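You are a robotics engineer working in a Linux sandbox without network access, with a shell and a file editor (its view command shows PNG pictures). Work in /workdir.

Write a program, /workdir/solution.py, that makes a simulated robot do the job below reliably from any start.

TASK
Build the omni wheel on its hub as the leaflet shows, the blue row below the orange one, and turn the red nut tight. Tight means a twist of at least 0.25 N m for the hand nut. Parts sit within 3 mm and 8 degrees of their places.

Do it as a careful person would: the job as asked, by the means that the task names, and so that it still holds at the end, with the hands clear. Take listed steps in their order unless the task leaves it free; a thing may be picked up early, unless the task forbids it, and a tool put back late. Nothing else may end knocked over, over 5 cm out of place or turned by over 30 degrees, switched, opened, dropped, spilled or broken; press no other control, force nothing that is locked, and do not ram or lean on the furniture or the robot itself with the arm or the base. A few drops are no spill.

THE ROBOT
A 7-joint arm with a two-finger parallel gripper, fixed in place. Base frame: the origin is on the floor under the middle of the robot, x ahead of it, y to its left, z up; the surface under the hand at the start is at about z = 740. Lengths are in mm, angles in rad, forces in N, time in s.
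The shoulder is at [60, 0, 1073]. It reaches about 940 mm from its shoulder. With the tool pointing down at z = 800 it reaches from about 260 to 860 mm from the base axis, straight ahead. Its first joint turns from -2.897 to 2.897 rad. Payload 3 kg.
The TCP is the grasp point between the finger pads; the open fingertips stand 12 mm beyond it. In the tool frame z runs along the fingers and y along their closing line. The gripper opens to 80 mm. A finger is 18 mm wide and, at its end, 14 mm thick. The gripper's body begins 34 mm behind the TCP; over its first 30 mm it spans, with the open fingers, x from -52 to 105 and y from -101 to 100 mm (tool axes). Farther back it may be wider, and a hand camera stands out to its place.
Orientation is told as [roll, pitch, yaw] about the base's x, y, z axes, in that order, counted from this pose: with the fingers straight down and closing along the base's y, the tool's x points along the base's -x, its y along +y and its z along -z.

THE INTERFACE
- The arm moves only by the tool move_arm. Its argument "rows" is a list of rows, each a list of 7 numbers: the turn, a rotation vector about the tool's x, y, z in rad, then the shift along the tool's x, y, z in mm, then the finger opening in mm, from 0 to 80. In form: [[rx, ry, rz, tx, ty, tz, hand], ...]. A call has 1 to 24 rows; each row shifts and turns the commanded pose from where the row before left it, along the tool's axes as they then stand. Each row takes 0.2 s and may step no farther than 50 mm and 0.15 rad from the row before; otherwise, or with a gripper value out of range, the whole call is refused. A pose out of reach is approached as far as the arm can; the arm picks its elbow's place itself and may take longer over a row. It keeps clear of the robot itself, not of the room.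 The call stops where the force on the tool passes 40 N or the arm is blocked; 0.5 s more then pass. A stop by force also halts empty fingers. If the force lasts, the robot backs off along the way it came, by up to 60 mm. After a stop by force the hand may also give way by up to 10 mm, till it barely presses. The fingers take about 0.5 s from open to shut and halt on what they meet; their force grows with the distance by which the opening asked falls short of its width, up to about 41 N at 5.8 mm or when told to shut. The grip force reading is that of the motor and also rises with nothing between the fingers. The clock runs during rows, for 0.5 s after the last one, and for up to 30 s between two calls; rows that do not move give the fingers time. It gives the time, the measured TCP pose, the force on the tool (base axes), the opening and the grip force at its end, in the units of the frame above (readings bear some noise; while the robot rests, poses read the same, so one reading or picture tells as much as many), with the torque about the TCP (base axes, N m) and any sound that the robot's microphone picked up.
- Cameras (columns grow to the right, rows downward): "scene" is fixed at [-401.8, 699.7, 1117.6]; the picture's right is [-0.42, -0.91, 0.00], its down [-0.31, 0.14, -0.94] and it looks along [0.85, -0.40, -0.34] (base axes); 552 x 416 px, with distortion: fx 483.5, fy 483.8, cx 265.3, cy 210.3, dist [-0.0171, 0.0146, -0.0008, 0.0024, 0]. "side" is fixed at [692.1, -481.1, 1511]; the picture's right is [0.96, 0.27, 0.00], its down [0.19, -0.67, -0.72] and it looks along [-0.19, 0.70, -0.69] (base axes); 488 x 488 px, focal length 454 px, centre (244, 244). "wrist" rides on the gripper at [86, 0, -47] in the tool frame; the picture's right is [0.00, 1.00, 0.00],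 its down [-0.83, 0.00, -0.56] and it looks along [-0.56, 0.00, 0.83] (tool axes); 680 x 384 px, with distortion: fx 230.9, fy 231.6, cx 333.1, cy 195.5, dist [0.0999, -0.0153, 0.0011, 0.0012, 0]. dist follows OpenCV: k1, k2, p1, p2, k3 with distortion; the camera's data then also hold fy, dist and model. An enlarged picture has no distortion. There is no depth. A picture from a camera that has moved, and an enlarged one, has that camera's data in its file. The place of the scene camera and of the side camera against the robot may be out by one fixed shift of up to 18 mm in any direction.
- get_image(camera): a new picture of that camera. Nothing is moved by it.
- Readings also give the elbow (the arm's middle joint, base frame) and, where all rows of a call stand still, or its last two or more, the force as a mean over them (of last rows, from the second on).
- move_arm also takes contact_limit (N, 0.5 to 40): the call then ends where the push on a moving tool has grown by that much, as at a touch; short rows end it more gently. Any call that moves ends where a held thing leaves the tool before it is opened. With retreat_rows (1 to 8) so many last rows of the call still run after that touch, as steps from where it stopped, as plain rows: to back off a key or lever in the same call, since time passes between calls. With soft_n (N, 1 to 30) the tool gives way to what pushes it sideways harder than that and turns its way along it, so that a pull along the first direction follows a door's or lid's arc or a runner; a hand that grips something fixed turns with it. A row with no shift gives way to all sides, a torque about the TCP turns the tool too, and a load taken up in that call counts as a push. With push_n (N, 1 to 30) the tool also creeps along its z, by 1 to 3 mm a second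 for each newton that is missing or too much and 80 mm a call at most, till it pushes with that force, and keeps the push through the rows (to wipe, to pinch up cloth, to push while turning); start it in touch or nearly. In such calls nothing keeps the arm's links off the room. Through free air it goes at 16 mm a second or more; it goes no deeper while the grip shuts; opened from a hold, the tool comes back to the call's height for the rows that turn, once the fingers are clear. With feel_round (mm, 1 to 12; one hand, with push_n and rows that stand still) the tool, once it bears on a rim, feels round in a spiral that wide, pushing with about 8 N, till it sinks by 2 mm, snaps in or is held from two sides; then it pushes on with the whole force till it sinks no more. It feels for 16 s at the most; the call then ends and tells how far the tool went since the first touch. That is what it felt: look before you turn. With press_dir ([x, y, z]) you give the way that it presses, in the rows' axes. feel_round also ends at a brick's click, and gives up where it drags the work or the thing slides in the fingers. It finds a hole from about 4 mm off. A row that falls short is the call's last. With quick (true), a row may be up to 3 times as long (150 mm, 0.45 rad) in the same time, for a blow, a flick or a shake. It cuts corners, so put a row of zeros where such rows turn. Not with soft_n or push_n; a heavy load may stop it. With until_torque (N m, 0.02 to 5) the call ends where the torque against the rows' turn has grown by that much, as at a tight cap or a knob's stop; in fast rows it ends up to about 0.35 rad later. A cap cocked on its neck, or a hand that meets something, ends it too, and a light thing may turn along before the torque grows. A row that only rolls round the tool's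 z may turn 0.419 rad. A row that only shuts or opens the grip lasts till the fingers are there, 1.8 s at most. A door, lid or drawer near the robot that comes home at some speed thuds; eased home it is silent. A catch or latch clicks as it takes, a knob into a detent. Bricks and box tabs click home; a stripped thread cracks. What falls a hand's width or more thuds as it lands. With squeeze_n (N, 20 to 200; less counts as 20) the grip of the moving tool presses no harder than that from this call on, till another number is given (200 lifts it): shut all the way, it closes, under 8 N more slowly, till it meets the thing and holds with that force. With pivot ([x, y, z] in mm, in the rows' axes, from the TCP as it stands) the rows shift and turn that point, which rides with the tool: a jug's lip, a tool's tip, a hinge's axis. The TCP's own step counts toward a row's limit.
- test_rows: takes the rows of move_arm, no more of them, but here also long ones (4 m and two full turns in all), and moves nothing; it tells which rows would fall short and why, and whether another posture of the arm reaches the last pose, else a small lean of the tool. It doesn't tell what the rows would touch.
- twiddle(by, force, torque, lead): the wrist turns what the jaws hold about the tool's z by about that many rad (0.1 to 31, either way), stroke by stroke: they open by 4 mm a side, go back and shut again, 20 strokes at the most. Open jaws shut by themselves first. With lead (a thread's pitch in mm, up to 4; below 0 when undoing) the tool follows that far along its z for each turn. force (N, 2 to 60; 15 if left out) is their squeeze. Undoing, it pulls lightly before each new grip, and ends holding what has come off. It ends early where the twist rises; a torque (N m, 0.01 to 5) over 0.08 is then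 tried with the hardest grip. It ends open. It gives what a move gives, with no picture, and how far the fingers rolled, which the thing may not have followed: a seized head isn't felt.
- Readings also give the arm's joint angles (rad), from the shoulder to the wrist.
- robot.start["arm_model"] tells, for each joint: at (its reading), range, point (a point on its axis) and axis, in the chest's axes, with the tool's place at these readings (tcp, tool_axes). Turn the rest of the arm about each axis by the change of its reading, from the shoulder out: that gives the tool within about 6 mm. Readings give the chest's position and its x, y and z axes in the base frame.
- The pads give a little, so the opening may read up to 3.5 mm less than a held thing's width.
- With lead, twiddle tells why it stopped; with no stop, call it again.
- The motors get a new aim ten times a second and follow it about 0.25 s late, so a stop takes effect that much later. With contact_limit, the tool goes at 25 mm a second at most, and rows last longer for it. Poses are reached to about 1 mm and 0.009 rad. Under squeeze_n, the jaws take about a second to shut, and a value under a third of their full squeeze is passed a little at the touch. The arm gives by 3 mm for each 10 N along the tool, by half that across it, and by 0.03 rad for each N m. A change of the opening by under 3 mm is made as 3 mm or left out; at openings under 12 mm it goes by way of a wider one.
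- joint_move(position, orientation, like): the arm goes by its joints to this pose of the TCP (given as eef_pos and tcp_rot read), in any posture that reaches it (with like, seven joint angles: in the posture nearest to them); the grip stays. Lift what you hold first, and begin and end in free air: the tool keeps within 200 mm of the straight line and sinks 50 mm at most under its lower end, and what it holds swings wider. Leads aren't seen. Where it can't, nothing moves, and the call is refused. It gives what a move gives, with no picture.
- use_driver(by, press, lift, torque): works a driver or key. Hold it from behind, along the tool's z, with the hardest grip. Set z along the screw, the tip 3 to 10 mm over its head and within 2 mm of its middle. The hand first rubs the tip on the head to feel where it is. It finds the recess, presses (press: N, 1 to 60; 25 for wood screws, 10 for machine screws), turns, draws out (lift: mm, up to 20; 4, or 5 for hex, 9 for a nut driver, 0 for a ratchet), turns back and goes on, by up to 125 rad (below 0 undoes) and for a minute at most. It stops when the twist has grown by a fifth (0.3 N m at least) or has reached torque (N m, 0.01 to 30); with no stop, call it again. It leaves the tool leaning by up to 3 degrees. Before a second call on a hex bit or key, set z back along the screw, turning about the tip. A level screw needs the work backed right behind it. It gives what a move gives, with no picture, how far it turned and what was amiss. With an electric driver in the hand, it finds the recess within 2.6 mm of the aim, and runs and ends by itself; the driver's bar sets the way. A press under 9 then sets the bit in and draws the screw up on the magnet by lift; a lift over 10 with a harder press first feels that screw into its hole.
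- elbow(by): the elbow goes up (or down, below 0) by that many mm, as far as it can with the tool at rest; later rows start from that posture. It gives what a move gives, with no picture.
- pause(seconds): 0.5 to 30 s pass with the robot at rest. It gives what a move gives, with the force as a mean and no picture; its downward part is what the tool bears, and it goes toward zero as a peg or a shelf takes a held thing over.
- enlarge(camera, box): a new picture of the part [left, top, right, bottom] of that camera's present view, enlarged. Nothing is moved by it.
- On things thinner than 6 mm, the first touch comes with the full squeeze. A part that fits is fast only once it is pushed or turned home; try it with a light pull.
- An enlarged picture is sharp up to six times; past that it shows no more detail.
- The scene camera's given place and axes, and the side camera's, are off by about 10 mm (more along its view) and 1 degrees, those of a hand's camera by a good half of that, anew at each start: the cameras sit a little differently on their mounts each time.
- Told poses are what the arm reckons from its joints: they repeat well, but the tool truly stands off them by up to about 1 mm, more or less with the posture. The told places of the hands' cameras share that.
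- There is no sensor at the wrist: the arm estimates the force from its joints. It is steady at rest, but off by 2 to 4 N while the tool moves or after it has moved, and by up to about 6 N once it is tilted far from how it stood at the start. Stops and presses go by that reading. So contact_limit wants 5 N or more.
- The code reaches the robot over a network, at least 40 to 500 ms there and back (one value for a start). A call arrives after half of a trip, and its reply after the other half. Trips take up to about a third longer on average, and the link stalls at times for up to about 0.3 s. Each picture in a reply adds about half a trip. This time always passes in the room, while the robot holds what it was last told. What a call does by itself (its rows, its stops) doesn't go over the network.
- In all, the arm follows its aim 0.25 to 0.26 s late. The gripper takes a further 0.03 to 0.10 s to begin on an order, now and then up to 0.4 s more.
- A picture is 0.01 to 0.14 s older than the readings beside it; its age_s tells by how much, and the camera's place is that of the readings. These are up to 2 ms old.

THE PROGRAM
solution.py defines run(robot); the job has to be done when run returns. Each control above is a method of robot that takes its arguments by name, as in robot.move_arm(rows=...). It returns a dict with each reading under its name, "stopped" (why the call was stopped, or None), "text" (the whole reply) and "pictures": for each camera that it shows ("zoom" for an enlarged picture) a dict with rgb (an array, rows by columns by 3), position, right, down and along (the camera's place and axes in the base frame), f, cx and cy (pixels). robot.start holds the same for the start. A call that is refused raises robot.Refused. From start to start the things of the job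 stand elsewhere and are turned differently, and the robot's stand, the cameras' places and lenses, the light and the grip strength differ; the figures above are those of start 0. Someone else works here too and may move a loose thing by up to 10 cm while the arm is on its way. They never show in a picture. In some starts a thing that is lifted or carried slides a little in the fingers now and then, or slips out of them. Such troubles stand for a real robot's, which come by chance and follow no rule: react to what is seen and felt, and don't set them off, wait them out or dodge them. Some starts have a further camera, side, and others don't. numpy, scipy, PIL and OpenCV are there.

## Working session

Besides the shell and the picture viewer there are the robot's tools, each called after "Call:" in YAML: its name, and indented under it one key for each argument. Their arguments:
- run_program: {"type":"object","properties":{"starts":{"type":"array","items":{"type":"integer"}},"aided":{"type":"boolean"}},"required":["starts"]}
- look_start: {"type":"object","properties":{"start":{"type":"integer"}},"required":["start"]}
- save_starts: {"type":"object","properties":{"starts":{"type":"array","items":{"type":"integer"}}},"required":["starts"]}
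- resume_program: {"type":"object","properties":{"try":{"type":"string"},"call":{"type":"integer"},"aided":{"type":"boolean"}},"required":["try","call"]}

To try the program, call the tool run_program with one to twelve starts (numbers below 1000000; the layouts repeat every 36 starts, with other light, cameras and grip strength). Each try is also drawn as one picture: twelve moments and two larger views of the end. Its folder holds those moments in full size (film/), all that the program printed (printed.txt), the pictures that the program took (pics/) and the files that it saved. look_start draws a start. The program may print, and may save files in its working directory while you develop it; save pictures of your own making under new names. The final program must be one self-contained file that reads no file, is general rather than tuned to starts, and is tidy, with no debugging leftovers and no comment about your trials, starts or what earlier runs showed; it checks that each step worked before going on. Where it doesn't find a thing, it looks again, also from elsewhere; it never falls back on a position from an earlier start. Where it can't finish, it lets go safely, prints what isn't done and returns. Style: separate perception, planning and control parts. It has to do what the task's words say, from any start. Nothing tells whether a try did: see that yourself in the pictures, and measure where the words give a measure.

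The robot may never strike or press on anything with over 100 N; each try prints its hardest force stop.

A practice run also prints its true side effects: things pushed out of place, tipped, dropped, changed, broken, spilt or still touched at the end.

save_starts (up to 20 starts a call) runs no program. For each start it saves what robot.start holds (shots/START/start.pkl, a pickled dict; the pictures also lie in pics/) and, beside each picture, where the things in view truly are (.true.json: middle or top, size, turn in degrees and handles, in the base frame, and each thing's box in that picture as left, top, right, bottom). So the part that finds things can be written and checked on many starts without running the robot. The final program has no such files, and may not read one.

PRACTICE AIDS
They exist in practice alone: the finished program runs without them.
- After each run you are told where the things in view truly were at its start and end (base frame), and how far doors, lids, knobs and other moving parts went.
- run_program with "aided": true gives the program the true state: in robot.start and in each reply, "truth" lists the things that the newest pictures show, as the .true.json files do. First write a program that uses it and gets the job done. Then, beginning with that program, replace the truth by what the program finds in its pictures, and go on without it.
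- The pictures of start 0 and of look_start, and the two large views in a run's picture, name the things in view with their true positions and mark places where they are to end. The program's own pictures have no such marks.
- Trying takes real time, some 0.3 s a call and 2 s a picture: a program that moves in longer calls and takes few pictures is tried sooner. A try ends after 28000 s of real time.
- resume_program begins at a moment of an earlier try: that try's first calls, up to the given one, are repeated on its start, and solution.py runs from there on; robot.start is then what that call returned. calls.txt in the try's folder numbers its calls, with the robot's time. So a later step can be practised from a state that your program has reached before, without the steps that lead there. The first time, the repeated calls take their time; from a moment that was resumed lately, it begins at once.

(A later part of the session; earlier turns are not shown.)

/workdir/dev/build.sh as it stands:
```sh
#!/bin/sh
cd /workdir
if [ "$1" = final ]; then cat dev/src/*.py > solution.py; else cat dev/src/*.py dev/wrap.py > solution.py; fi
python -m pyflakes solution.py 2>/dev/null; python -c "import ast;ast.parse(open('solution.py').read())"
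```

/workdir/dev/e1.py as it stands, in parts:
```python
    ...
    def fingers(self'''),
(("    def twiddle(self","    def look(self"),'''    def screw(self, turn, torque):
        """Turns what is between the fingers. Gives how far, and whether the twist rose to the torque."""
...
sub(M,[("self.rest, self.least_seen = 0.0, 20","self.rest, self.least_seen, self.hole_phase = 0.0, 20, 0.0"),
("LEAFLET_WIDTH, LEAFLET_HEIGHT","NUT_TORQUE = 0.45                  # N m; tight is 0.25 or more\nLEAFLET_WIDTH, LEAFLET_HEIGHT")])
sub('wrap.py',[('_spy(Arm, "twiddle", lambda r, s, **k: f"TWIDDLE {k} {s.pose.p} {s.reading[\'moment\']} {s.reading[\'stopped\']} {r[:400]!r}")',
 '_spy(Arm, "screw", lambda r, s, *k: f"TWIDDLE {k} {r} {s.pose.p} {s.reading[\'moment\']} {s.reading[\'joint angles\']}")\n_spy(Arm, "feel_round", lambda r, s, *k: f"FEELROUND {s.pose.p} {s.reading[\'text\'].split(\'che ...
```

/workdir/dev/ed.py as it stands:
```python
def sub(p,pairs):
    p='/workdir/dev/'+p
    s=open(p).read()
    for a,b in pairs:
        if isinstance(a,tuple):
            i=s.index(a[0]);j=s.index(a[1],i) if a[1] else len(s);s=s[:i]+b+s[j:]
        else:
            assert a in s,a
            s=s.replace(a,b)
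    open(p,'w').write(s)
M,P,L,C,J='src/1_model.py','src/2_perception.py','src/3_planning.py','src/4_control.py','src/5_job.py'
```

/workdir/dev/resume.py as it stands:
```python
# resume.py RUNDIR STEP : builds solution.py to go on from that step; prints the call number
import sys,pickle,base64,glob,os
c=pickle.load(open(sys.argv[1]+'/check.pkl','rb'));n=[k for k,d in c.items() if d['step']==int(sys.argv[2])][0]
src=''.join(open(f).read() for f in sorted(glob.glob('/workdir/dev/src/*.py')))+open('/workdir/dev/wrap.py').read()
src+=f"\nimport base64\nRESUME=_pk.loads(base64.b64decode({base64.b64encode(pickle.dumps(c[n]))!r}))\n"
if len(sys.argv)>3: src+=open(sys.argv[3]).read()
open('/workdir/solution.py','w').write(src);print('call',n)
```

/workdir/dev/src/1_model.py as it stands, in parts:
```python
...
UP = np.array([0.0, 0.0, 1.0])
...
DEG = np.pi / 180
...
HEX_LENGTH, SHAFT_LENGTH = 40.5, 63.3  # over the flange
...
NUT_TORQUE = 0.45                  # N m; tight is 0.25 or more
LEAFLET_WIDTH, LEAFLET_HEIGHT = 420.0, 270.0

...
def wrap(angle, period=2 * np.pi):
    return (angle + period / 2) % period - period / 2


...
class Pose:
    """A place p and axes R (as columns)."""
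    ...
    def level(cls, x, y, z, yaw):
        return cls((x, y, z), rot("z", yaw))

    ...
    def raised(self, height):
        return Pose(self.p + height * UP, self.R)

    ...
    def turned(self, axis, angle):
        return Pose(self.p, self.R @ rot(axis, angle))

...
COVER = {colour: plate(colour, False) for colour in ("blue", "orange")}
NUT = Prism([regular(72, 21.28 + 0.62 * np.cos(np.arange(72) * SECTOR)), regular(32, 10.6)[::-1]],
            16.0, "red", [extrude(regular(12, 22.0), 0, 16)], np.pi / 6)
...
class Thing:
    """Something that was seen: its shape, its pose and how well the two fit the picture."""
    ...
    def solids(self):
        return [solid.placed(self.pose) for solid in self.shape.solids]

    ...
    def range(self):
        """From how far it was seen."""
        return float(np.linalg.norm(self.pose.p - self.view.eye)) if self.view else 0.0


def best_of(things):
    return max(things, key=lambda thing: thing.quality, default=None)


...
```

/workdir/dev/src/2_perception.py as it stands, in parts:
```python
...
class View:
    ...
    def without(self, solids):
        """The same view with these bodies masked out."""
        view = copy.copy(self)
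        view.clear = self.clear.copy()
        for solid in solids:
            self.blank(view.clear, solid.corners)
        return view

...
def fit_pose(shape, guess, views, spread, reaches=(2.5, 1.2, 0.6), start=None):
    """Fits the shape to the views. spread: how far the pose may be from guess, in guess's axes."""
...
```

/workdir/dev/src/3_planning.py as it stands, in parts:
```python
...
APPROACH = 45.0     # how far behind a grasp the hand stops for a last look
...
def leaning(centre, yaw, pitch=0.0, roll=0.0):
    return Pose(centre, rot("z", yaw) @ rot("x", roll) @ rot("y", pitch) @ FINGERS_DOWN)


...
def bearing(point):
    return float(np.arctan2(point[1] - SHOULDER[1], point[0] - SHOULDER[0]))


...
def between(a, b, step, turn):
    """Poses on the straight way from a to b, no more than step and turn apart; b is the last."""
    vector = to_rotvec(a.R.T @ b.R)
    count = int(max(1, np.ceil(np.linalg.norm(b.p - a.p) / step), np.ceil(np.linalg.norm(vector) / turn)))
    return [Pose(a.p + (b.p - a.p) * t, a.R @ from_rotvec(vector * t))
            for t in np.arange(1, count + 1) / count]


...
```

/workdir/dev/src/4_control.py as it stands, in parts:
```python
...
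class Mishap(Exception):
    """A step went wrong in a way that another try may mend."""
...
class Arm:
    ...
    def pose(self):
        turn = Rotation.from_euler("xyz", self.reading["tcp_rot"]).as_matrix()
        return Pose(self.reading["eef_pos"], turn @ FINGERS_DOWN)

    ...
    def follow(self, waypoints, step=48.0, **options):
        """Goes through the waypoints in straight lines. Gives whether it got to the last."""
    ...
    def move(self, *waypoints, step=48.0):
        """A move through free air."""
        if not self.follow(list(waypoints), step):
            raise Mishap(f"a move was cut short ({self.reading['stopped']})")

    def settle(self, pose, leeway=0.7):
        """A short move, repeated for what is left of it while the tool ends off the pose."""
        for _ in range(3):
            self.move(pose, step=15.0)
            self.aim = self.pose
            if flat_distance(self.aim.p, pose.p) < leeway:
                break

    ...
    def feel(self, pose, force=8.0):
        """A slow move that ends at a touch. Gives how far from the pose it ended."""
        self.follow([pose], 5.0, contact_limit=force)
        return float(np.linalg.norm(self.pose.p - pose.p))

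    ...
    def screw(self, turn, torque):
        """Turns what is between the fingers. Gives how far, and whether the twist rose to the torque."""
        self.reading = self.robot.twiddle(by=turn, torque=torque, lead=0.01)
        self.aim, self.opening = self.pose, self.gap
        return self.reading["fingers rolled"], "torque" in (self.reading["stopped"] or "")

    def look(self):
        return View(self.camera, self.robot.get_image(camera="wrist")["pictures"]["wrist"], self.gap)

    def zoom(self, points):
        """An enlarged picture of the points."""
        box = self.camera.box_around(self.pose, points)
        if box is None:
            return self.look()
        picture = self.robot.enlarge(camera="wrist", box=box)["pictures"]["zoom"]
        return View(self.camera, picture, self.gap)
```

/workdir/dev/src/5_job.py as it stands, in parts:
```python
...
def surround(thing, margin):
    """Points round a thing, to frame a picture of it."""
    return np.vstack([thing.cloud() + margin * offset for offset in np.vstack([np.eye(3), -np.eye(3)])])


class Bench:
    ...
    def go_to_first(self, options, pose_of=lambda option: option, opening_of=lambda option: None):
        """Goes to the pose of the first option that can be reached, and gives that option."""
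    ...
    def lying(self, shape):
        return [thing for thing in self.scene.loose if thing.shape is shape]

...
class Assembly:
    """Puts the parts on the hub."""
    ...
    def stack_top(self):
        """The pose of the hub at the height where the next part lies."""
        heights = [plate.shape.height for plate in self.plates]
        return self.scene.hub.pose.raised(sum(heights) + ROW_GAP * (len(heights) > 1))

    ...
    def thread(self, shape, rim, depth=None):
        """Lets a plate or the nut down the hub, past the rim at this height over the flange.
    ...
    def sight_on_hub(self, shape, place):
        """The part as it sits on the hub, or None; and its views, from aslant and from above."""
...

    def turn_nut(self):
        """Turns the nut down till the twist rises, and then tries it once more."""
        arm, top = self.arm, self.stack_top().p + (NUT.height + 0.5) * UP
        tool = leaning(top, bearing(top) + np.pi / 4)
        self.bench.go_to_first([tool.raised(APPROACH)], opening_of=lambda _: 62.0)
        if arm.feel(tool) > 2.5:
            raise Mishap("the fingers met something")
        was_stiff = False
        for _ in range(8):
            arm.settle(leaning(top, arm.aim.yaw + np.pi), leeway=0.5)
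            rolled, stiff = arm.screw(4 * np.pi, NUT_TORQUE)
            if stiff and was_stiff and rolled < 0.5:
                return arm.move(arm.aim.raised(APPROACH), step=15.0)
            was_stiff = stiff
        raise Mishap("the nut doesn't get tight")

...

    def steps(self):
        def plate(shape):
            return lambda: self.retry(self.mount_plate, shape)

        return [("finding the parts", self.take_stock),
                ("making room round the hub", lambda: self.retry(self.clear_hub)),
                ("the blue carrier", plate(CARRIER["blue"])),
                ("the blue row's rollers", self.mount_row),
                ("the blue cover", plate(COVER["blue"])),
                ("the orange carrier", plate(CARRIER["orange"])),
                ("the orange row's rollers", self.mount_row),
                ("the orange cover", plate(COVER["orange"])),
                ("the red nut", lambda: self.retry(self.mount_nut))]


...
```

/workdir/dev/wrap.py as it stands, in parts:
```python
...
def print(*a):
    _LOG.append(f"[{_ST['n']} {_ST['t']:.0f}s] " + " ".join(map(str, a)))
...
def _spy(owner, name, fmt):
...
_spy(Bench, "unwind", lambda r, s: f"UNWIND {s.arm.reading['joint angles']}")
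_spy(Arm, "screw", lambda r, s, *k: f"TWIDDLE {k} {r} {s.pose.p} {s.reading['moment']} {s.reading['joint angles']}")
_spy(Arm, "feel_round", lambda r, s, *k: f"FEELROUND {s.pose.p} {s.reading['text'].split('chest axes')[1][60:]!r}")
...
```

```bash
cd /workdir; cat > dev/e3.py <<'E'
import sys; sys.path.insert(0,'/workdir/dev')
from ed import *
sub(M,[("NUT_TORQUE = 0.45                  # N m; tight is 0.25 or more\n","")])
sub(C,[(("    def screw(self","    def look(self"),'''    def spin(self, turn, torque):
        """Turns what is between the fingers, stroke by stroke. Gives whether the twist rose."""
        self.reading = self.robot.twiddle(by=turn, torque=torque, lead=0.01)
        self.aim, self.opening = self.pose, self.gap
        return bool(self.reading["stopped"])

    def twist(self, turn, torque):
        """One slow stroke about the tool's z. Gives whether the twist rose to the torque."""
        stroke = between(self.aim, self.aim.turned("z", turn), 1.0, turn / 23)
        self.follow(stroke, until_torque=torque)
        return "torque" in (self.reading["stopped"] or "")

''')])
sub(J,[(("    def turn_nut(self):","    def steps(self)"),'''    def straddle_nut(self, nut):
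        """Puts the open fingers round the nut, each between two of its lobes. Gives that pose."""
        top = self.stack_top().p + (NUT.height + 0.5) * UP
        yaw = bearing(top) + np.pi / 4
        tool = leaning(top, yaw + wrap(nut.pose.yaw + NUT.period / 2 - yaw, NUT.period))
        self.bench.go_to_first([tool.raised(APPROACH)], opening_of=lambda _: 62.0)
        if self.arm.feel(tool) > 2.5:
            raise Mishap("the fingers met something")
        self.arm.settle(tool, leeway=0.4)
        return tool

    def run_down(self, nut):
        """Spins the nut till it bears on the wheel."""
        arm, tool = self.arm, self.straddle_nut(nut)
        for _ in range(3):
            if arm.spin(4.2 * np.pi, 0.3):
                break
            arm.settle(leaning(tool.p, arm.aim.yaw + np.pi), leeway=0.5)
        arm.move(arm.aim.raised(APPROACH), step=15.0)

    def tighten(self, nut):
        """Turns the nut with the full grip to twice the twist asked for. Gives whether it got there."""
        arm = self.arm
        self.straddle_nut(nut)
        arm.fingers(0)
        tight = any(arm.twist(0.23, 2 * TIGHT) for _ in range(4))
        arm.fingers(62.0)
        arm.move(arm.aim.raised(APPROACH), step=15.0)
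        return tight

    def see_nut(self):
        nut = self.sight_on_hub(NUT, self.stack_top())[0]
        if nut is None:
            raise Mishap("the nut isn't on the hub")
        return nut

    def mount_nut(self):
        if self.bench.lying(NUT) or self.sight_on_hub(NUT, self.stack_top())[0] is None:
            self.thread(NUT, SHAFT_LENGTH, depth=12.5)
        self.run_down(self.see_nut())
        nut = self.see_nut()
        if nut.pose.p[2] > self.stack_top().p[2] + 2.0:
            raise Mishap("the nut isn't down on the wheel")
        if not self.tighten(nut):
            raise Mishap("the nut doesn't get tight")

''')])
sub(M,[("LEAFLET_WIDTH, LEAFLET_HEIGHT =","TIGHT = 0.25                       # the nut's least twist, in N m\nLEAFLET_WIDTH, LEAFLET_HEIGHT =")])
sub('wrap.py',[('_spy(Arm, "screw",','_spy(Arm, "twist", lambda r, s, *k: f"TWIST {r} {s.reading[\'moment\']} {s.reading[\'tcp_rot\']} {s.gap} {s.reading[\'grip_force\']}")\n_spy(Arm, "spin",'),("{k} {r} {s.pose.p}","{s.reading['fingers rolled']} {r} {s.pose.p}")])
E
python dev/e3.py; cat > dev/x2.py <<'E'
_mn = Assembly.mount_nut
def _nut(self):
    _mn(self)
    arm = self.arm
    np.set_printoptions(precision=3)
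    def see(s):
        v = arm.zoom(surround(Thing(NUT, self.stack_top()), 24))
        t = best_of(fit_pose(NUT, Pose.level(*self.stack_top().p, y * DEG), [v], (2, 2, 2, .05, .05, .2)) for y in (0, 10, 20))
        c = fit_pose(COVER["orange"], self.plates[-1].pose, [v.without(t.solids())], (1,1,1,.01,.01,.1),(4,2.5,1.2,.6))
        print(s, arm.reading["moment"], arm.reading["tcp_rot"], arm.gap, f"nut {wrap(t.pose.yaw, np.pi/6)/DEG:.2f} q {t.quality:.2f} cover {c.pose.yaw/DEG:.2f}")
    self.see_nut(); arm.robot.pause(seconds=30); arm.robot.pause(seconds=30)
    self.straddle_nut(self.see_nut())
    see("open"); arm.fingers(0); see("shut")
    for i in range(20):
        arm.move(arm.aim.turned("z", -0.015)); arm.aim = arm.pose; see(i)
    arm.fingers(62); see("open"); arm.move(arm.aim.raised(50))
Assembly.mount_nut = _nut
E
python dev/resume.py runs/015_start22 7 dev/x2.py
```

```text
call 445
```

Call:
resume_program:
  try: "015_start22"
  call: 445

```text
start 22: the program ran to its end; ended at 865 s after 147 calls; force stops 0; side effects: none; picture: runs/018_start22/film.png
truly, at the start (base frame, mm): slotted carrier middle [193.0, 463.0, 747.0], turned -60.0 degrees; wheel roller middle [406.0, 113.0, 751.0], turned -67.0 degrees; wheel roller middle [513.0, 476.0, 751.0], turned 49.0 degrees; wheel roller middle [426.0, 297.0, 751.0], turned 17.0 degrees; wheel roller middle [535.0, 14.0, 751.0], turned -18.0 degrees; wheel roller middle [331.0, 224.0, 751.0], turned 120.0 degrees; wheel roller middle [674.0, 356.0, 751.0], turned 37.0 degrees; plain cover middle [-4.0, 654.0, 744.0], turned 7.0 degrees; slotted carrier middle [334.0, 599.0, 747.0], turned -37.0 degrees; wheel roller middle [342.0, 310.0, 751.0], turned -156.0 degrees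; wheel roller middle [485.0, 81.0, 751.0], turned -164.0 degrees; wheel roller middle [781.0, 163.0, 751.0], turned 177.0 degrees; wheel roller middle [494.0, 383.0, 751.0], turned 67.0 degrees; wheel roller middle [294.0, 350.0, 751.0], turned 15.0 degrees; wheel roller middle [732.0, 199.0, 751.0], turned -152.0 degrees; plain cover middle [201.0, 742.0, 744.0], turned 44.0 degrees
truly, at the end (base frame, mm): slotted carrier middle [400.0, 414.0, 781.0], turned -104.0 degrees; wheel roller middle [385.0, 351.0, 785.0], turned -14.0 degrees; wheel roller middle [415.0, 477.0, 785.0], turned -14.0 degrees; wheel roller middle [444.0, 461.0, 808.0], turned 136.0 degrees; wheel roller middle [418.0, 352.0, 808.0], turned 16.0 degrees; wheel roller middle [353.0, 459.0, 785.0], turned -134.0 degrees; wheel roller middle [338.0, 396.0, 785.0], turned 106.0 degrees; plain cover middle [400.0, 414.0, 792.0], turned -44.0 degrees; slotted carrier middle [399.0, 414.0, 804.0], turned -44.0 degrees; wheel roller middle [447.0, 370.0, 785.0], turned -134.0 degrees; wheel roller middle [382.0, 476.0, 808.0], turned 16.0 degrees; wheel roller middle [462.0, 399.0, 808.0], turned 76.0 degrees; wheel roller middle [355.0, 367.0, 808.0], turned 136.0 degrees; wheel roller middle [462.0, 432.0, 785.0], turned 106.0 degrees; wheel roller middle [337.0, 429.0, 808.0], turned -104.0 degrees; plain cover middle [399.0, 414.0, 815.0], turned 16.0 degrees
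[146 865s] The wheel is built and its nut is tight.
```

```bash
cd /workdir; cut -c1-220 runs/018_start22/log.txt | tail -62
```

```text
[0 0s] calib 0 resumed [0 0 740.4] err [ 0.3 -0.2  9.1] [8.5 3.  1.2] colour [184. 172. 138.]
[0 0s] STEP 7 the orange cover cpu 1
[6 547s]  measured orangeCover [200.9 742.1 740.2] yaw 13.5 tilt 0.1 q 0.76
[9 552s]   feel short 1.0 [201.  742.6 753.8] [-0.6, 0.2, 1.2]
[11 555s]  picked final=True gap 57.3 open 74 tilt 0 hand [ 0.   0.  14.5] yaw -90
[12 555s]   held [ 0.2 -0.3 13.6] moved [-0.2 -0.3 -0.1] turn [0.1 0.1 0.2] q 0.61
[15 559s]   held [ 0.2 -0.4 13.7] moved [ 0.  -0.1  0. ] turn [-0.  0. -0.] q 0.61
[17 563s]   feel short 0.3 [398.4 413.6 833.4] [-0.6, 0.1, -0.2]
[20 566s]   feel short 0.4 [398.8 413.8 825.2] [-0.1, 0.9, 0.2]
[22 569s]  released orangeCover [399.  413.5 811.5] yaw -15.4 tilt 0.3 q 0.00
[28 574s] ONHUB orangeCover [399.  413.5 811. ] yaw -15.7 tilt 0.3 q 0.88 dz -0.1 dyaw -0.2
[28 574s] STEP 8 the red nut cpu 3
[34 581s]  measured nut [661.1  -1.6 740.4] yaw 1.1 tilt 0.0 q 0.84
[37 585s]   feel short 0.4 [660.9  -1.3 755.8] [-0.7, 0.4, 1.1]
[39 588s]  picked final=True gap 42.0 open 57 tilt 0 hand [ 0.   0.  15.5] yaw -165
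[40 588s]   held [-0.1 -0.2 15.5] moved [-0.1 -0.2  0.1] turn [-0.  -0.1 -0.1] q 0.59
[43 592s]   held [-0.3 -0.2 15.6] moved [-0.2  0.   0.1] turn [-0.1 -0.2  0.2] q 0.59
[45 595s]   feel short 1.1 [397.9 412.8 858.8] [-1.1, -1.0, 0.4]
[48 599s]   feel short 1.0 [399.  413.3 841.7] [-0.1, 0.3, 3.2]
[50 602s]  released nut [399.4 413.5 826.1] yaw 45.2 tilt 0.3 q 0.00
[56 608s] ONHUB nut [398.9 413.7 825.8] yaw 15.5 tilt 1.7 q 0.92 dz 6.1 dyaw 0.6
[59 613s]   feel short 1.3 [399.5 413.8 835.1] [-0.4, 1.3, 0.3]
[63 671s] TWIDDLE 13.195 False [399.2 413.5 833.9] [-0.14, 0.02, -0.17] [0.962, 0.367, -0.072, 2.276, 0.049, 0.497, -0.099]
[65 733s]   stop: the twist at the wrist rose to the torque asked for [399.1, 413.2, 834.7] [0.9, -0.4, -0.9] 64.4
[65 733s] TWIDDLE 12.357 True [399.1 413.2 834.7] [0.03, 0.01, -0.11] [0.663, 0.374, 0.208, 2.271, -0.171, 0.513, -1.119]
[72 739s] ONHUB nut [398.8 413.6 819.9] yaw 17.9 tilt 1.3 q 0.92 dz 0.2 dyaw 3.1
[75 744s]   feel short 0.4 [398.6 413.3 836.4] [0.1, 0.1, -0.1]
[78 748s]   stop: stopped in row 5: the torque grew by the amount asked; the commanded pose is now the measu [399.0, 413.3, 836.6] [1.3, -0.7, 0.1] 42.0
[78 748s] TWIST True [0.15, 0.09, -0.01] [0.007, -0.003, 1.607] 42.0 38.5
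[86 756s] ONHUB nut [398.925 413.348 819.971] yaw 17.3 tilt 0.9 q 0.87 dz 0.3 dyaw 2.5
[94 823s] ONHUB nut [398.469 413.185 819.891] yaw 17.5 tilt 2.0 q 0.83 dz 0.2 dyaw 2.7
[97 828s]   feel short 0.7 [399.7 413.4 836.1] [-0.1, 0.5, 0.7]
[101 832s] open [-0.05, -0.02, 0.0] [-0.002, 0.0, 1.616] 62.0 nut -12.34 q 0.81 cover -17.17
[103 834s] shut [0.0, -0.04, -0.16] [-0.009, -0.002, 1.618] 42.0 nut -13.28 q 0.64 cover -17.06
[105 835s] 0 [0.17, -0.06, -0.23] [-0.007, 0.0, 1.627] 42.0 nut -11.97 q 0.71 cover -16.55
[107 837s] 1 [0.11, -0.13, -0.29] [-0.005, 0.002, 1.642] 42.0 nut -12.09 q 0.68 cover -15.65
[109 838s] 2 [0.07, -0.11, -0.26] [-0.004, 0.002, 1.658] 42.0 nut -10.46 q 0.71 cover -14.73
[111 840s] 3 [0.19, -0.09, -0.43] [-0.007, 0.0, 1.665] 42.0 nut -9.66 q 0.67 cover -14.41
[113 841s] 4 [0.19, -0.13, -0.63] [-0.003, 0.002, 1.672] 42.0 nut -10.51 q 0.73 cover -14.27
[115 842s] 5 [-0.03, -0.05, -0.78] [-0.002, 0.002, 1.684] 42.0 nut -9.15 q 0.73 cover -14.18
[117 844s] 6 [0.01, -0.08, -0.75] [-0.005, 0.002, 1.696] 42.0 nut -9.45 q 0.70 cover -14.20
[119 845s] 7 [0.31, -0.31, -0.84] [-0.002, 0.003, 1.716] 42.0 nut -7.78 q 0.68 cover -14.19
[121 846s] 8 [0.28, -0.1, -0.77] [-0.002, 0.003, 1.733] 42.0 nut -6.61 q 0.66 cover -14.14
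[123 848s] 9 [0.15, -0.07, -0.73] [-0.004, 0.002, 1.745] 42.0 nut -6.58 q 0.67 cover -14.19
[125 849s] 10 [0.05, -0.09, -0.69] [-0.003, 0.001, 1.765] 42.0 nut -5.34 q 0.65 cover -14.18
[127 851s] 11 [-0.05, -0.13, -0.59] [-0.003, 0.002, 1.779] 42.0 nut -3.98 q 0.64 cover -14.14
[129 852s] 12 [-0.04, -0.04, -0.45] [-0.004, 0.002, 1.791] 42.0 nut -3.79 q 0.64 cover -14.15
[131 854s] 13 [-0.01, -0.03, -0.4] [-0.003, 0.002, 1.81] 42.0 nut -2.51 q 0.62 cover -14.13
[133 855s] 14 [-0.05, -0.16, -0.33] [-0.004, 0.002, 1.826] 42.0 nut -1.53 q 0.60 cover -14.12
[135 856s] 15 [0.02, -0.04, -0.4] [-0.004, 0.002, 1.847] 42.0 nut -10.13 q 0.59 cover -14.17
[137 858s] 16 [-0.02, -0.06, -0.29] [-0.004, 0.002, 1.855] 42.0 nut -0.18 q 0.66 cover -14.18
[139 859s] 17 [-0.03, 0.09, -0.43] [-0.003, 0.002, 1.873] 42.0 nut 1.10 q 0.69 cover -14.12
[141 861s] 18 [-0.06, 0.02, -0.32] [-0.004, 0.002, 1.892] 42.0 nut 2.34 q 0.68 cover -14.16
[143 862s] 19 [-0.05, 0.16, -0.33] [-0.003, 0.002, 1.903] 42.0 nut 2.98 q 0.63 cover -14.14
[145 864s] open [-0.06, 0.01, 0.02] [-0.003, 0.002, 1.911] 62.0 nut 2.81 q 0.81 cover -14.25
[146 865s] The wheel is built and its nut is tight.
[146 865s] cpu 5
```

```bash
cd /workdir; sh dev/build.sh
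```

```text
(no output)
```

Call:
run_program:
  starts: [5,11,0,27,25,6]

```text
start 5: the program ran to its end; ended at 868 s after 690 calls; force stops 0; side effects: none; picture: runs/019_start5/film.png
truly, at the start (base frame, mm): slotted carrier middle [207.0, 327.0, 747.0], turned -94.0 degrees; wheel roller middle [336.0, 230.0, 751.0], turned 180.0 degrees; wheel roller middle [695.0, -154.0, 751.0], turned -71.0 degrees; wheel roller middle [619.0, 250.0, 751.0], turned 66.0 degrees; wheel roller middle [723.0, -9.0, 751.0], turned -161.0 degrees; wheel roller middle [508.0, -4.0, 751.0], turned 137.0 degrees; wheel roller middle [520.0, 247.0, 751.0], turned 49.0 degrees; plain cover middle [20.0, 468.0, 744.0], turned 30.0 degrees; slotted carrier middle [329.0, 482.0, 747.0], turned -50.0 degrees; wheel roller middle [427.0, 59.0, 751.0], turned -100.0 degrees; wheel roller middle [544.0, 365.0, 751.0], turned -149.0 degrees; wheel roller middle [317.0, 151.0, 751.0], turned -172.0 degrees; wheel roller middle [431.0, 180.0, 751.0], turned -87.0 degrees; wheel roller middle [484.0, 398.0, 751.0], turned 30.0 degrees; wheel roller middle [561.0, 300.0, 751.0], turned -27.0 degrees; plain cover middle [179.0, 649.0, 744.0], turned 140.0 degrees
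truly, at the end (base frame, mm): slotted carrier middle [435.0, 307.0, 781.0], turned -106.0 degrees; wheel roller middle [389.0, 353.0, 785.0], turned 44.0 degrees; wheel roller middle [497.0, 290.0, 808.0], turned 73.0 degrees; wheel roller middle [480.0, 261.0, 785.0], turned 44.0 degrees; wheel roller middle [450.0, 245.0, 808.0], turned 13.0 degrees; wheel roller middle [388.0, 263.0, 808.0], turned 133.0 degrees; wheel roller middle [373.0, 326.0, 808.0], turned 73.0 degrees; plain cover middle [435.0, 307.0, 792.0], turned -46.0 degrees; slotted carrier middle [435.0, 308.0, 804.0], turned -47.0 degrees; wheel roller middle [419.0, 370.0, 808.0], turned 13.0 degrees; wheel roller middle [452.0, 370.0, 785.0], turned 164.0 degrees; wheel roller middle [481.0, 352.0, 808.0], turned 133.0 degrees; wheel roller middle [372.0, 291.0, 785.0], turned -75.0 degrees; wheel roller middle [498.0, 324.0, 785.0], turned 104.0 degrees; wheel roller middle [418.0, 244.0, 785.0], turned -16.0 degrees; plain cover middle [435.0, 308.0, 815.0], turned 73.0 degrees
[433 487s] Trying again: the roller isn't in its slots.
[495 547s] Trying again: the roller doesn't go into its slots.
[605 672s] Trying again: a move was cut short (stopped in row 7: the held thing left the tool; the commanded pose is now the measured one).
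[690 868s] The wheel is built and its nut is tight.

start 11: the program ran to its end; ended at 990 s after 692 calls; force stops 0; side effects: none; picture: runs/019_start11/film.png
truly, at the start (base frame, mm): slotted carrier middle [504.0, -16.0, 747.0], turned 96.0 degrees; wheel roller middle [885.0, -329.0, 751.0], turned 90.0 degrees; wheel roller middle [432.0, -353.0, 751.0], turned 108.0 degrees; wheel roller middle [738.0, -216.0, 751.0], turned 22.0 degrees; wheel roller middle [717.0, -30.0, 751.0], turned -110.0 degrees; wheel roller middle [559.0, -522.0, 751.0], turned 20.0 degrees; wheel roller middle [717.0, -363.0, 751.0], turned -165.0 degrees; plain cover middle [528.0, 388.0, 744.0], turned -23.0 degrees; slotted carrier middle [712.0, 184.0, 747.0], turned -92.0 degrees; wheel roller middle [626.0, -117.0, 752.0], turned -111.0 degrees; wheel roller middle [506.0, -216.0, 755.0], turned 47.0 degrees; wheel roller middle [708.0, -442.0, 751.0], turned -115.0 degrees; wheel roller middle [636.0, -458.0, 751.0], turned -137.0 degrees; wheel roller middle [745.0, -98.0, 751.0], turned 18.0 degrees; wheel roller middle [437.0, -239.0, 751.0], turned -1.0 degrees; plain cover middle [746.0, 397.0, 744.0], turned 149.0 degrees
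truly, at the end (base frame, mm): slotted carrier middle [625.0, -39.0, 781.0], turned 89.0 degrees; wheel roller middle [655.0, -97.0, 808.0], turned 28.0 degrees; wheel roller middle [690.0, -42.0, 808.0], turned 88.0 degrees; wheel roller middle [570.0, -5.0, 785.0], turned 59.0 degrees; wheel roller middle [569.0, -72.0, 785.0], turned 119.0 degrees; wheel roller middle [560.0, -37.0, 808.0], turned 88.0 degrees; wheel roller middle [681.0, -72.0, 785.0], turned -121.0 degrees; plain cover middle [625.0, -39.0, 792.0], turned -91.0 degrees; slotted carrier middle [625.0, -39.0, 804.0], turned -92.0 degrees; wheel roller middle [627.0, 26.0, 785.0], turned 179.0 degrees; wheel roller middle [590.0, -94.0, 808.0], turned 148.0 degrees; wheel roller middle [659.0, 16.0, 808.0], turned -32.0 degrees; wheel roller middle [594.0, 17.0, 808.0], turned -152.0 degrees; wheel roller middle [682.0, -8.0, 785.0], turned -61.0 degrees; wheel roller middle [624.0, -104.0, 785.0], turned -1.0 degrees; plain cover middle [625.0, -39.0, 815.0], turned 88.0 degrees
[340 432s] Trying again: the carrier has moved.
[402 505s] Trying again: the roller isn't in its slots.
[692 990s] The wheel is built and its nut is tight.

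start 0: the program ran to its end; ended at 1075 s after 675 calls; force stops 0; side effects: none; picture: runs/019_start0/film.png
truly, at the start (base frame, mm): slotted carrier middle [269.0, 333.0, 747.0], turned 56.0 degrees; wheel roller middle [589.0, 236.0, 751.0], turned 103.0 degrees; wheel roller middle [366.0, 241.0, 751.0], turned -105.0 degrees; wheel roller middle [602.0, 150.0, 755.0], turned -132.0 degrees; wheel roller middle [614.0, 421.0, 751.0], turned -173.0 degrees; wheel roller middle [899.0, 87.0, 751.0], turned -8.0 degrees; wheel roller middle [438.0, 225.0, 751.0], turned -134.0 degrees; plain cover middle [181.0, 559.0, 744.0], turned -69.0 degrees; slotted carrier middle [398.0, 482.0, 747.0], turned -46.0 degrees; wheel roller middle [372.0, 173.0, 751.0], turned -138.0 degrees; wheel roller middle [515.0, 26.0, 751.0], turned -65.0 degrees; wheel roller middle [632.0, -81.0, 751.0], turned 163.0 degrees; wheel roller middle [490.0, 83.0, 751.0], turned 33.0 degrees; wheel roller middle [808.0, 233.0, 751.0], turned 147.0 degrees; wheel roller middle [854.0, 13.0, 751.0], turned -89.0 degrees; plain cover middle [384.0, 723.0, 744.0], turned 144.0 degrees
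truly, at the end (base frame, mm): slotted carrier middle [505.0, 308.0, 781.0], turned 15.0 degrees; wheel roller middle [568.0, 325.0, 785.0], turned 105.0 degrees; wheel roller middle [442.0, 291.0, 785.0], turned -75.0 degrees; wheel roller middle [551.0, 262.0, 785.0], turned -135.0 degrees; wheel roller middle [459.0, 353.0, 785.0], turned 45.0 degrees; wheel roller middle [567.0, 289.0, 808.0], turned -106.0 degrees; wheel roller middle [522.0, 371.0, 785.0], turned -15.0 degrees; plain cover middle [505.0, 308.0, 792.0], turned -105.0 degrees; slotted carrier middle [505.0, 308.0, 804.0], turned -47.0 degrees; wheel roller middle [489.0, 246.0, 785.0], turned 165.0 degrees; wheel roller middle [491.0, 371.0, 808.0], turned 13.0 degrees; wheel roller middle [459.0, 263.0, 808.0], turned 134.0 degrees; wheel roller middle [552.0, 352.0, 808.0], turned 133.0 degrees; wheel roller middle [443.0, 327.0, 808.0], turned 74.0 degrees; wheel roller middle [520.0, 245.0, 808.0], turned 13.0 degrees; plain cover middle [505.0, 308.0, 815.0], turned 133.0 degrees
[331 489s] Trying again: a move was cut short (stopped in row 4: the held thing left the tool; the commanded pose is now the measured one).
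[529 755s] Trying again: the roller isn't in its slots.
[675 1074s] The wheel is built and its nut is tight.

start 27: the program ran to its end; ended at 893 s after 686 calls; force stops 0; side effects: none; picture: runs/019_start27/film.png
truly, at the start (base frame, mm): slotted carrier middle [288.0, 484.0, 747.0], turned -136.0 degrees; wheel roller middle [361.0, 276.0, 751.0], turned -179.0 degrees; wheel roller middle [499.0, 125.0, 751.0], turned 131.0 degrees; wheel roller middle [453.0, 302.0, 751.0], turned -82.0 degrees; wheel roller middle [467.0, 455.0, 751.0], turned 119.0 degrees; wheel roller middle [793.0, -23.0, 751.0], turned -107.0 degrees; wheel roller middle [491.0, 224.0, 751.0], turned -51.0 degrees; plain cover middle [120.0, 627.0, 744.0], turned -82.0 degrees; slotted carrier middle [423.0, 600.0, 747.0], turned -47.0 degrees; wheel roller middle [767.0, 329.0, 751.0], turned -57.0 degrees; wheel roller middle [615.0, 23.0, 751.0], turned -26.0 degrees; wheel roller middle [665.0, -34.0, 751.0], turned 24.0 degrees; wheel roller middle [917.0, 157.0, 751.0], turned -176.0 degrees; wheel roller middle [632.0, 405.0, 751.0], turned -132.0 degrees; wheel roller middle [827.0, 104.0, 751.0], turned -3.0 degrees; plain cover middle [370.0, 788.0, 744.0], turned -132.0 degrees
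truly, at the end (base frame, mm): slotted carrier middle [505.0, 378.0, 781.0], turned -167.0 degrees; wheel roller middle [442.0, 363.0, 785.0], turned -77.0 degrees; wheel roller middle [485.0, 316.0, 785.0], turned 163.0 degrees; wheel roller middle [552.0, 423.0, 808.0], turned -47.0 degrees; wheel roller middle [462.0, 426.0, 785.0], turned -137.0 degrees; wheel roller middle [458.0, 333.0, 808.0], turned -47.0 degrees; wheel roller middle [524.0, 441.0, 785.0], turned -17.0 degrees; plain cover middle [505.0, 378.0, 792.0], turned -107.0 degrees; slotted carrier middle [505.0, 378.0, 804.0], turned -47.0 degrees; wheel roller middle [520.0, 315.0, 808.0], turned 14.0 degrees; wheel roller middle [549.0, 330.0, 785.0], turned -137.0 degrees; wheel roller middle [443.0, 397.0, 808.0], turned 73.0 degrees; wheel roller middle [567.0, 360.0, 808.0], turned 73.0 degrees; wheel roller middle [568.0, 392.0, 785.0], turned -77.0 degrees; wheel roller middle [490.0, 441.0, 808.0], turned 13.0 degrees; plain cover middle [505.0, 378.0, 815.0], turned -167.0 degrees
[24 36s] Trying again: the camera couldn't be calibrated.
[494 570s] Trying again: a move was cut short (stopped in row 4: the held thing left the tool; the commanded pose is now the measured one).
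[686 893s] The wheel is built and its nut is tight.

start 25: the program ran to its end; ended at 1696 s after 1059 calls; force stops 0; side effects: none; picture: runs/019_start25/film.png
truly, at the start (base frame, mm): slotted carrier middle [528.0, 138.0, 747.0], turned 158.0 degrees; wheel roller middle [488.0, -392.0, 751.0], turned -52.0 degrees; wheel roller middle [763.0, -488.0, 751.0], turned -31.0 degrees; wheel roller middle [574.0, -311.0, 755.0], turned 8.0 degrees; wheel roller middle [494.0, -169.0, 751.0], turned -151.0 degrees; wheel roller middle [705.0, -163.0, 751.0], turned 20.0 degrees; wheel roller middle [533.0, -229.0, 751.0], turned 18.0 degrees; plain cover middle [544.0, 399.0, 744.0], turned 51.0 degrees; slotted carrier middle [733.0, 146.0, 747.0], turned -86.0 degrees; wheel roller middle [822.0, -169.0, 751.0], turned -94.0 degrees; wheel roller middle [508.0, -32.0, 751.0], turned -11.0 degrees; wheel roller middle [799.0, -24.0, 751.0], turned 72.0 degrees; wheel roller middle [580.0, -24.0, 751.0], turned 179.0 degrees; wheel roller middle [795.0, -299.0, 751.0], turned -45.0 degrees; wheel roller middle [681.0, -97.0, 759.0], turned 176.0 degrees; plain cover middle [816.0, 346.0, 744.0], turned -79.0 degrees
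truly, at the end (base frame, mm): slotted carrier middle [675.0, -40.0, 781.0], turned 150.0 degrees; wheel roller middle [643.0, 17.0, 808.0], turned 30.0 degrees; wheel roller middle [609.0, -39.0, 808.0], turned -91.0 degrees; wheel roller middle [641.0, -96.0, 808.0], turned 149.0 degrees; wheel roller middle [674.0, -105.0, 785.0], turned 179.0 degrees; wheel roller middle [730.0, -7.0, 785.0], turned 120.0 degrees; wheel roller middle [731.0, -73.0, 785.0], turned 60.0 degrees; plain cover middle [674.0, -40.0, 792.0], turned 30.0 degrees; slotted carrier middle [674.0, -40.0, 804.0], turned -90.0 degrees; wheel roller middle [618.0, -71.0, 785.0], turned -60.0 degrees; wheel roller middle [619.0, -7.0, 785.0], turned 60.0 degrees; wheel roller middle [675.0, 25.0, 785.0], turned 0.0 degrees; wheel roller middle [707.0, 15.0, 808.0], turned 150.0 degrees; wheel roller middle [739.0, -41.0, 808.0], turned -90.0 degrees; wheel roller middle [681.0, -97.0, 759.0], turned 176.0 degrees; plain cover middle [816.0, 346.0, 744.0], turned -79.0 degrees
g again: there is no clear way.
[792 1196s] Trying again: there is no clear way.
[804 1234s] Trying again: there is no clear way.
[876 1346s] Trying again: there is no clear way.
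[888 1383s] Trying again: there is no clear way.
[960 1495s] Trying again: there is no clear way.
[972 1533s] Trying again: there is no clear way.
[1044 1647s] Trying again: there is no clear way.
[1056 1683s] Trying again: there is no clear way.
[1059 1695s] Stopped at the orange row's rollers: it went wrong too often.

start 6: the program ran to its end; ended at 1151 s after 641 calls; force stops 0; side effects: none; picture: runs/019_start6/film.png
truly, at the start (base frame, mm): slotted carrier middle [358.0, 482.0, 747.0], turned -52.0 degrees; wheel roller middle [845.0, 28.0, 751.0], turned 84.0 degrees; wheel roller middle [581.0, 520.0, 751.0], turned 7.0 degrees; wheel roller middle [741.0, 419.0, 751.0], turned 58.0 degrees; wheel roller middle [507.0, 239.0, 751.0], turned 85.0 degrees; wheel roller middle [655.0, 358.0, 751.0], turned 10.0 degrees; wheel roller middle [675.0, 38.0, 751.0], turned 54.0 degrees; plain cover middle [174.0, 677.0, 744.0], turned -155.0 degrees; slotted carrier middle [471.0, 634.0, 747.0], turned -39.0 degrees; wheel roller middle [354.0, 308.0, 751.0], turned -45.0 degrees; wheel roller middle [534.0, 300.0, 751.0], turned -62.0 degrees; wheel roller middle [644.0, 543.0, 751.0], turned 117.0 degrees; wheel roller middle [767.0, 88.0, 751.0], turned -126.0 degrees; wheel roller middle [738.0, -13.0, 751.0], turned 5.0 degrees; wheel roller middle [842.0, 277.0, 751.0], turned -28.0 degrees; plain cover middle [299.0, 825.0, 744.0], turned -135.0 degrees
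truly, at the end (base frame, mm): slotted carrier middle [541.0, 414.0, 781.0], turned -46.0 degrees; wheel roller middle [603.0, 396.0, 808.0], turned -106.0 degrees; wheel roller middle [586.0, 368.0, 785.0], turned -136.0 degrees; wheel roller middle [478.0, 398.0, 785.0], turned 105.0 degrees; wheel roller middle [495.0, 460.0, 785.0], turned 44.0 degrees; wheel roller middle [558.0, 477.0, 785.0], turned -16.0 degrees; wheel roller middle [494.0, 369.0, 808.0], turned 134.0 degrees; plain cover middle [541.0, 414.0, 792.0], turned 134.0 degrees; slotted carrier middle [541.0, 414.0, 804.0], turned -46.0 degrees; wheel roller middle [522.0, 352.0, 785.0], turned -15.0 degrees; wheel roller middle [603.0, 430.0, 785.0], turned -76.0 degrees; wheel roller middle [525.0, 477.0, 808.0], turned 14.0 degrees; wheel roller middle [479.0, 432.0, 808.0], turned -106.0 degrees; wheel roller middle [555.0, 351.0, 808.0], turned 14.0 degrees; wheel roller middle [587.0, 458.0, 808.0], turned -46.0 degrees; plain cover middle [541.0, 414.0, 815.0], turned -166.0 degrees
[566 923s] Trying again: a move was cut short (stopped in row 4: the held thing left the tool; the commanded pose is now the measured one).
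[641 1151s] The wheel is built and its nut is tight.
```

```bash
cd /workdir; grep -n "STEP\|stock\|Trying" runs/019_start25/log.txt | head -16 | cut -c1-700; awk -F'[[ ]' '$2>=520 && $2<=660' runs/019_start25/log.txt | cut -c1-200 | head -60
```

```text
1:[0 0s] STEP 0 finding the parts cpu 1
10:[45 87s] stock roller [799. -24. 751.] 0.99; roller [ 705. -163.  751.] 0.98; roller [ 795. -299.  751.] 0.94; roller [681. -97. 757.] 0.93; roller [580. -25. 751.] 0.91; roller [ 574. -311.  755.] 0.70; orangeCarrier [733. 146. 740.] 0.88; roller [509. -31. 751.] 0.99; roller [ 494. -167.  751.] 0.91; roller [ 533. -228.  751.] 0.87; roller [ 763. -488.  751.] 0.93; roller [ 488. -392.  751.] 0.93; roller [ 821. -169.  751.] 0.94; nut [ 603. -494.  740.] 0.63; blueCarrier [529. 138. 740.] 0.96; blueCover [544. 398. 740.] 0.95; orangeCover [816. 345. 740.] 0.87
11:[45 87s] STEP 1 making room round the hub cpu 24
12:[48 94s] Trying again: there is no clear way.
26:[99 176s] STEP 2 the blue carrier cpu 49
36:[127 215s] STEP 3 the blue row's rollers cpu 53
111:[272 395s] STEP 4 the blue cover cpu 65
121:[300 438s] STEP 5 the orange carrier cpu 69
131:[329 478s] STEP 6 the orange row's rollers cpu 73
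186:[527 744s] Trying again: there is no clear way.
194:[544 794s] Trying again: there is no clear way.
218:[660 974s] Trying again: there is no clear way.
226:[672 1011s] Trying again: there is no clear way.
256:[792 1196s] Trying again: there is no clear way.
263:[804 1234s] Trying again: there is no clear way.
270:[876 1346s] Trying again: there is no clear way.
[527 744s] Trying again: there is no clear way.
[536 767s] ONHUB orangeCarrier [675.4 -39.7 797.4] yaw -0.5 tilt 0.1 q 0.85 dz -0.1 dyaw 0.1
[536 767s] SEAT True off [-1.3  0.1 -0. ] axle [0. 0.] q 0.67
[536 767s] SEAT True off [ 0.1 -0.3 -0. ] axle [ 0.3 -0. ] q 0.59
[536 767s] SEAT True off [ 0.1 -0.4 -0. ] axle [1.1 0. ] q 0.44
[536 767s] SEAT True off [ 1.4 -0.4 -0. ] axle [1.5 0. ] q 0.52
[536 767s] strays 
[541 790s] UNWIND [-0.024, -0.302, -0.012, 2.302, -0.002, 1.136, -0.621]
[544 794s] Trying again: there is no clear way.
[553 814s] ONHUB orangeCarrier [675.2 -39.7 797.5] yaw -0.5 tilt 0.1 q 0.85 dz -0.0 dyaw 0.0
[553 814s] SEAT True off [-1.3  0.2 -0. ] axle [-0.  0.] q 0.67
[553 814s] SEAT True off [-1.3 -0.2 -0. ] axle [-0.5  0. ] q 0.66
[553 814s] SEAT True off [-0.1 -0.3 -0. ] axle [0.6 0. ] q 0.58
[553 814s] SEAT True off [ 0.9 -0.3 -0. ] axle [0.7 0. ] q 0.43
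[553 814s] strays 
[556 822s]  gone
[562 827s]  measured roller [ 573.6 -310.7  755.3] yaw 9.6 tilt 0.2 q 0.47
[565 833s]   feel short 0.5 [ 573.9 -311.   761.6] [1.0, -1.5, 1.2]
[567 836s]  picked final=False gap 49.0 open 62 tilt 0 hand [0. 0. 6.] yaw 90
[570 842s]   feel short 0.8 [ 534.6 -135.5  758. ] [0.8, -2.2, -0.3]
[572 845s]  released roller [ 534.8 -135.5  752.1] yaw 89.5 tilt 0.3 q 0.00
[581 855s]  measured roller [ 534.  -135.8  751.1] yaw 88.3 tilt 3.8 q 0.50
[583 859s]   feel short 0.9 [ 534.2 -135.   756.3] [0.7, -1.0, 0.9]
[585 862s]  picked final=True gap 20.2 open 34 tilt 4 hand [0. 0. 6.] yaw 180
[586 862s]   held [ 0.9 -0.1  5.2] moved [ 0.6 -0.1 -0.2] turn [-0.  -0.4  0.1] q 0.92
[589 866s]   held [ 0.6 -0.1  5.4] moved [-0.3 -0.   0.2] turn [-0.  -0.1  0. ] q 0.83
[589 866s]   carrier [675.3 -40.  797.7] -0.54 q 0.76
[592 870s]   feel short 0.4 [641.3 -95.6 815.3] [-0.1, -1.5, 1.0]
[593 870s]   in dz -0.4 q 0.83 kin [-0.3 -0.1  1.3]
[595 874s]  released roller [641.9 -95.9 809.9] yaw 149.6 tilt 0.1 q 0.00
[596 874s]   carrier [675.1 -40.1 797.3] -0.59 q 0.89
[596 874s] SEAT True off [-2.  -0.5 -1.5] axle [ 0.1 -1.2] q 0.74
[660 974s] Trying again: there is no clear way.
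```

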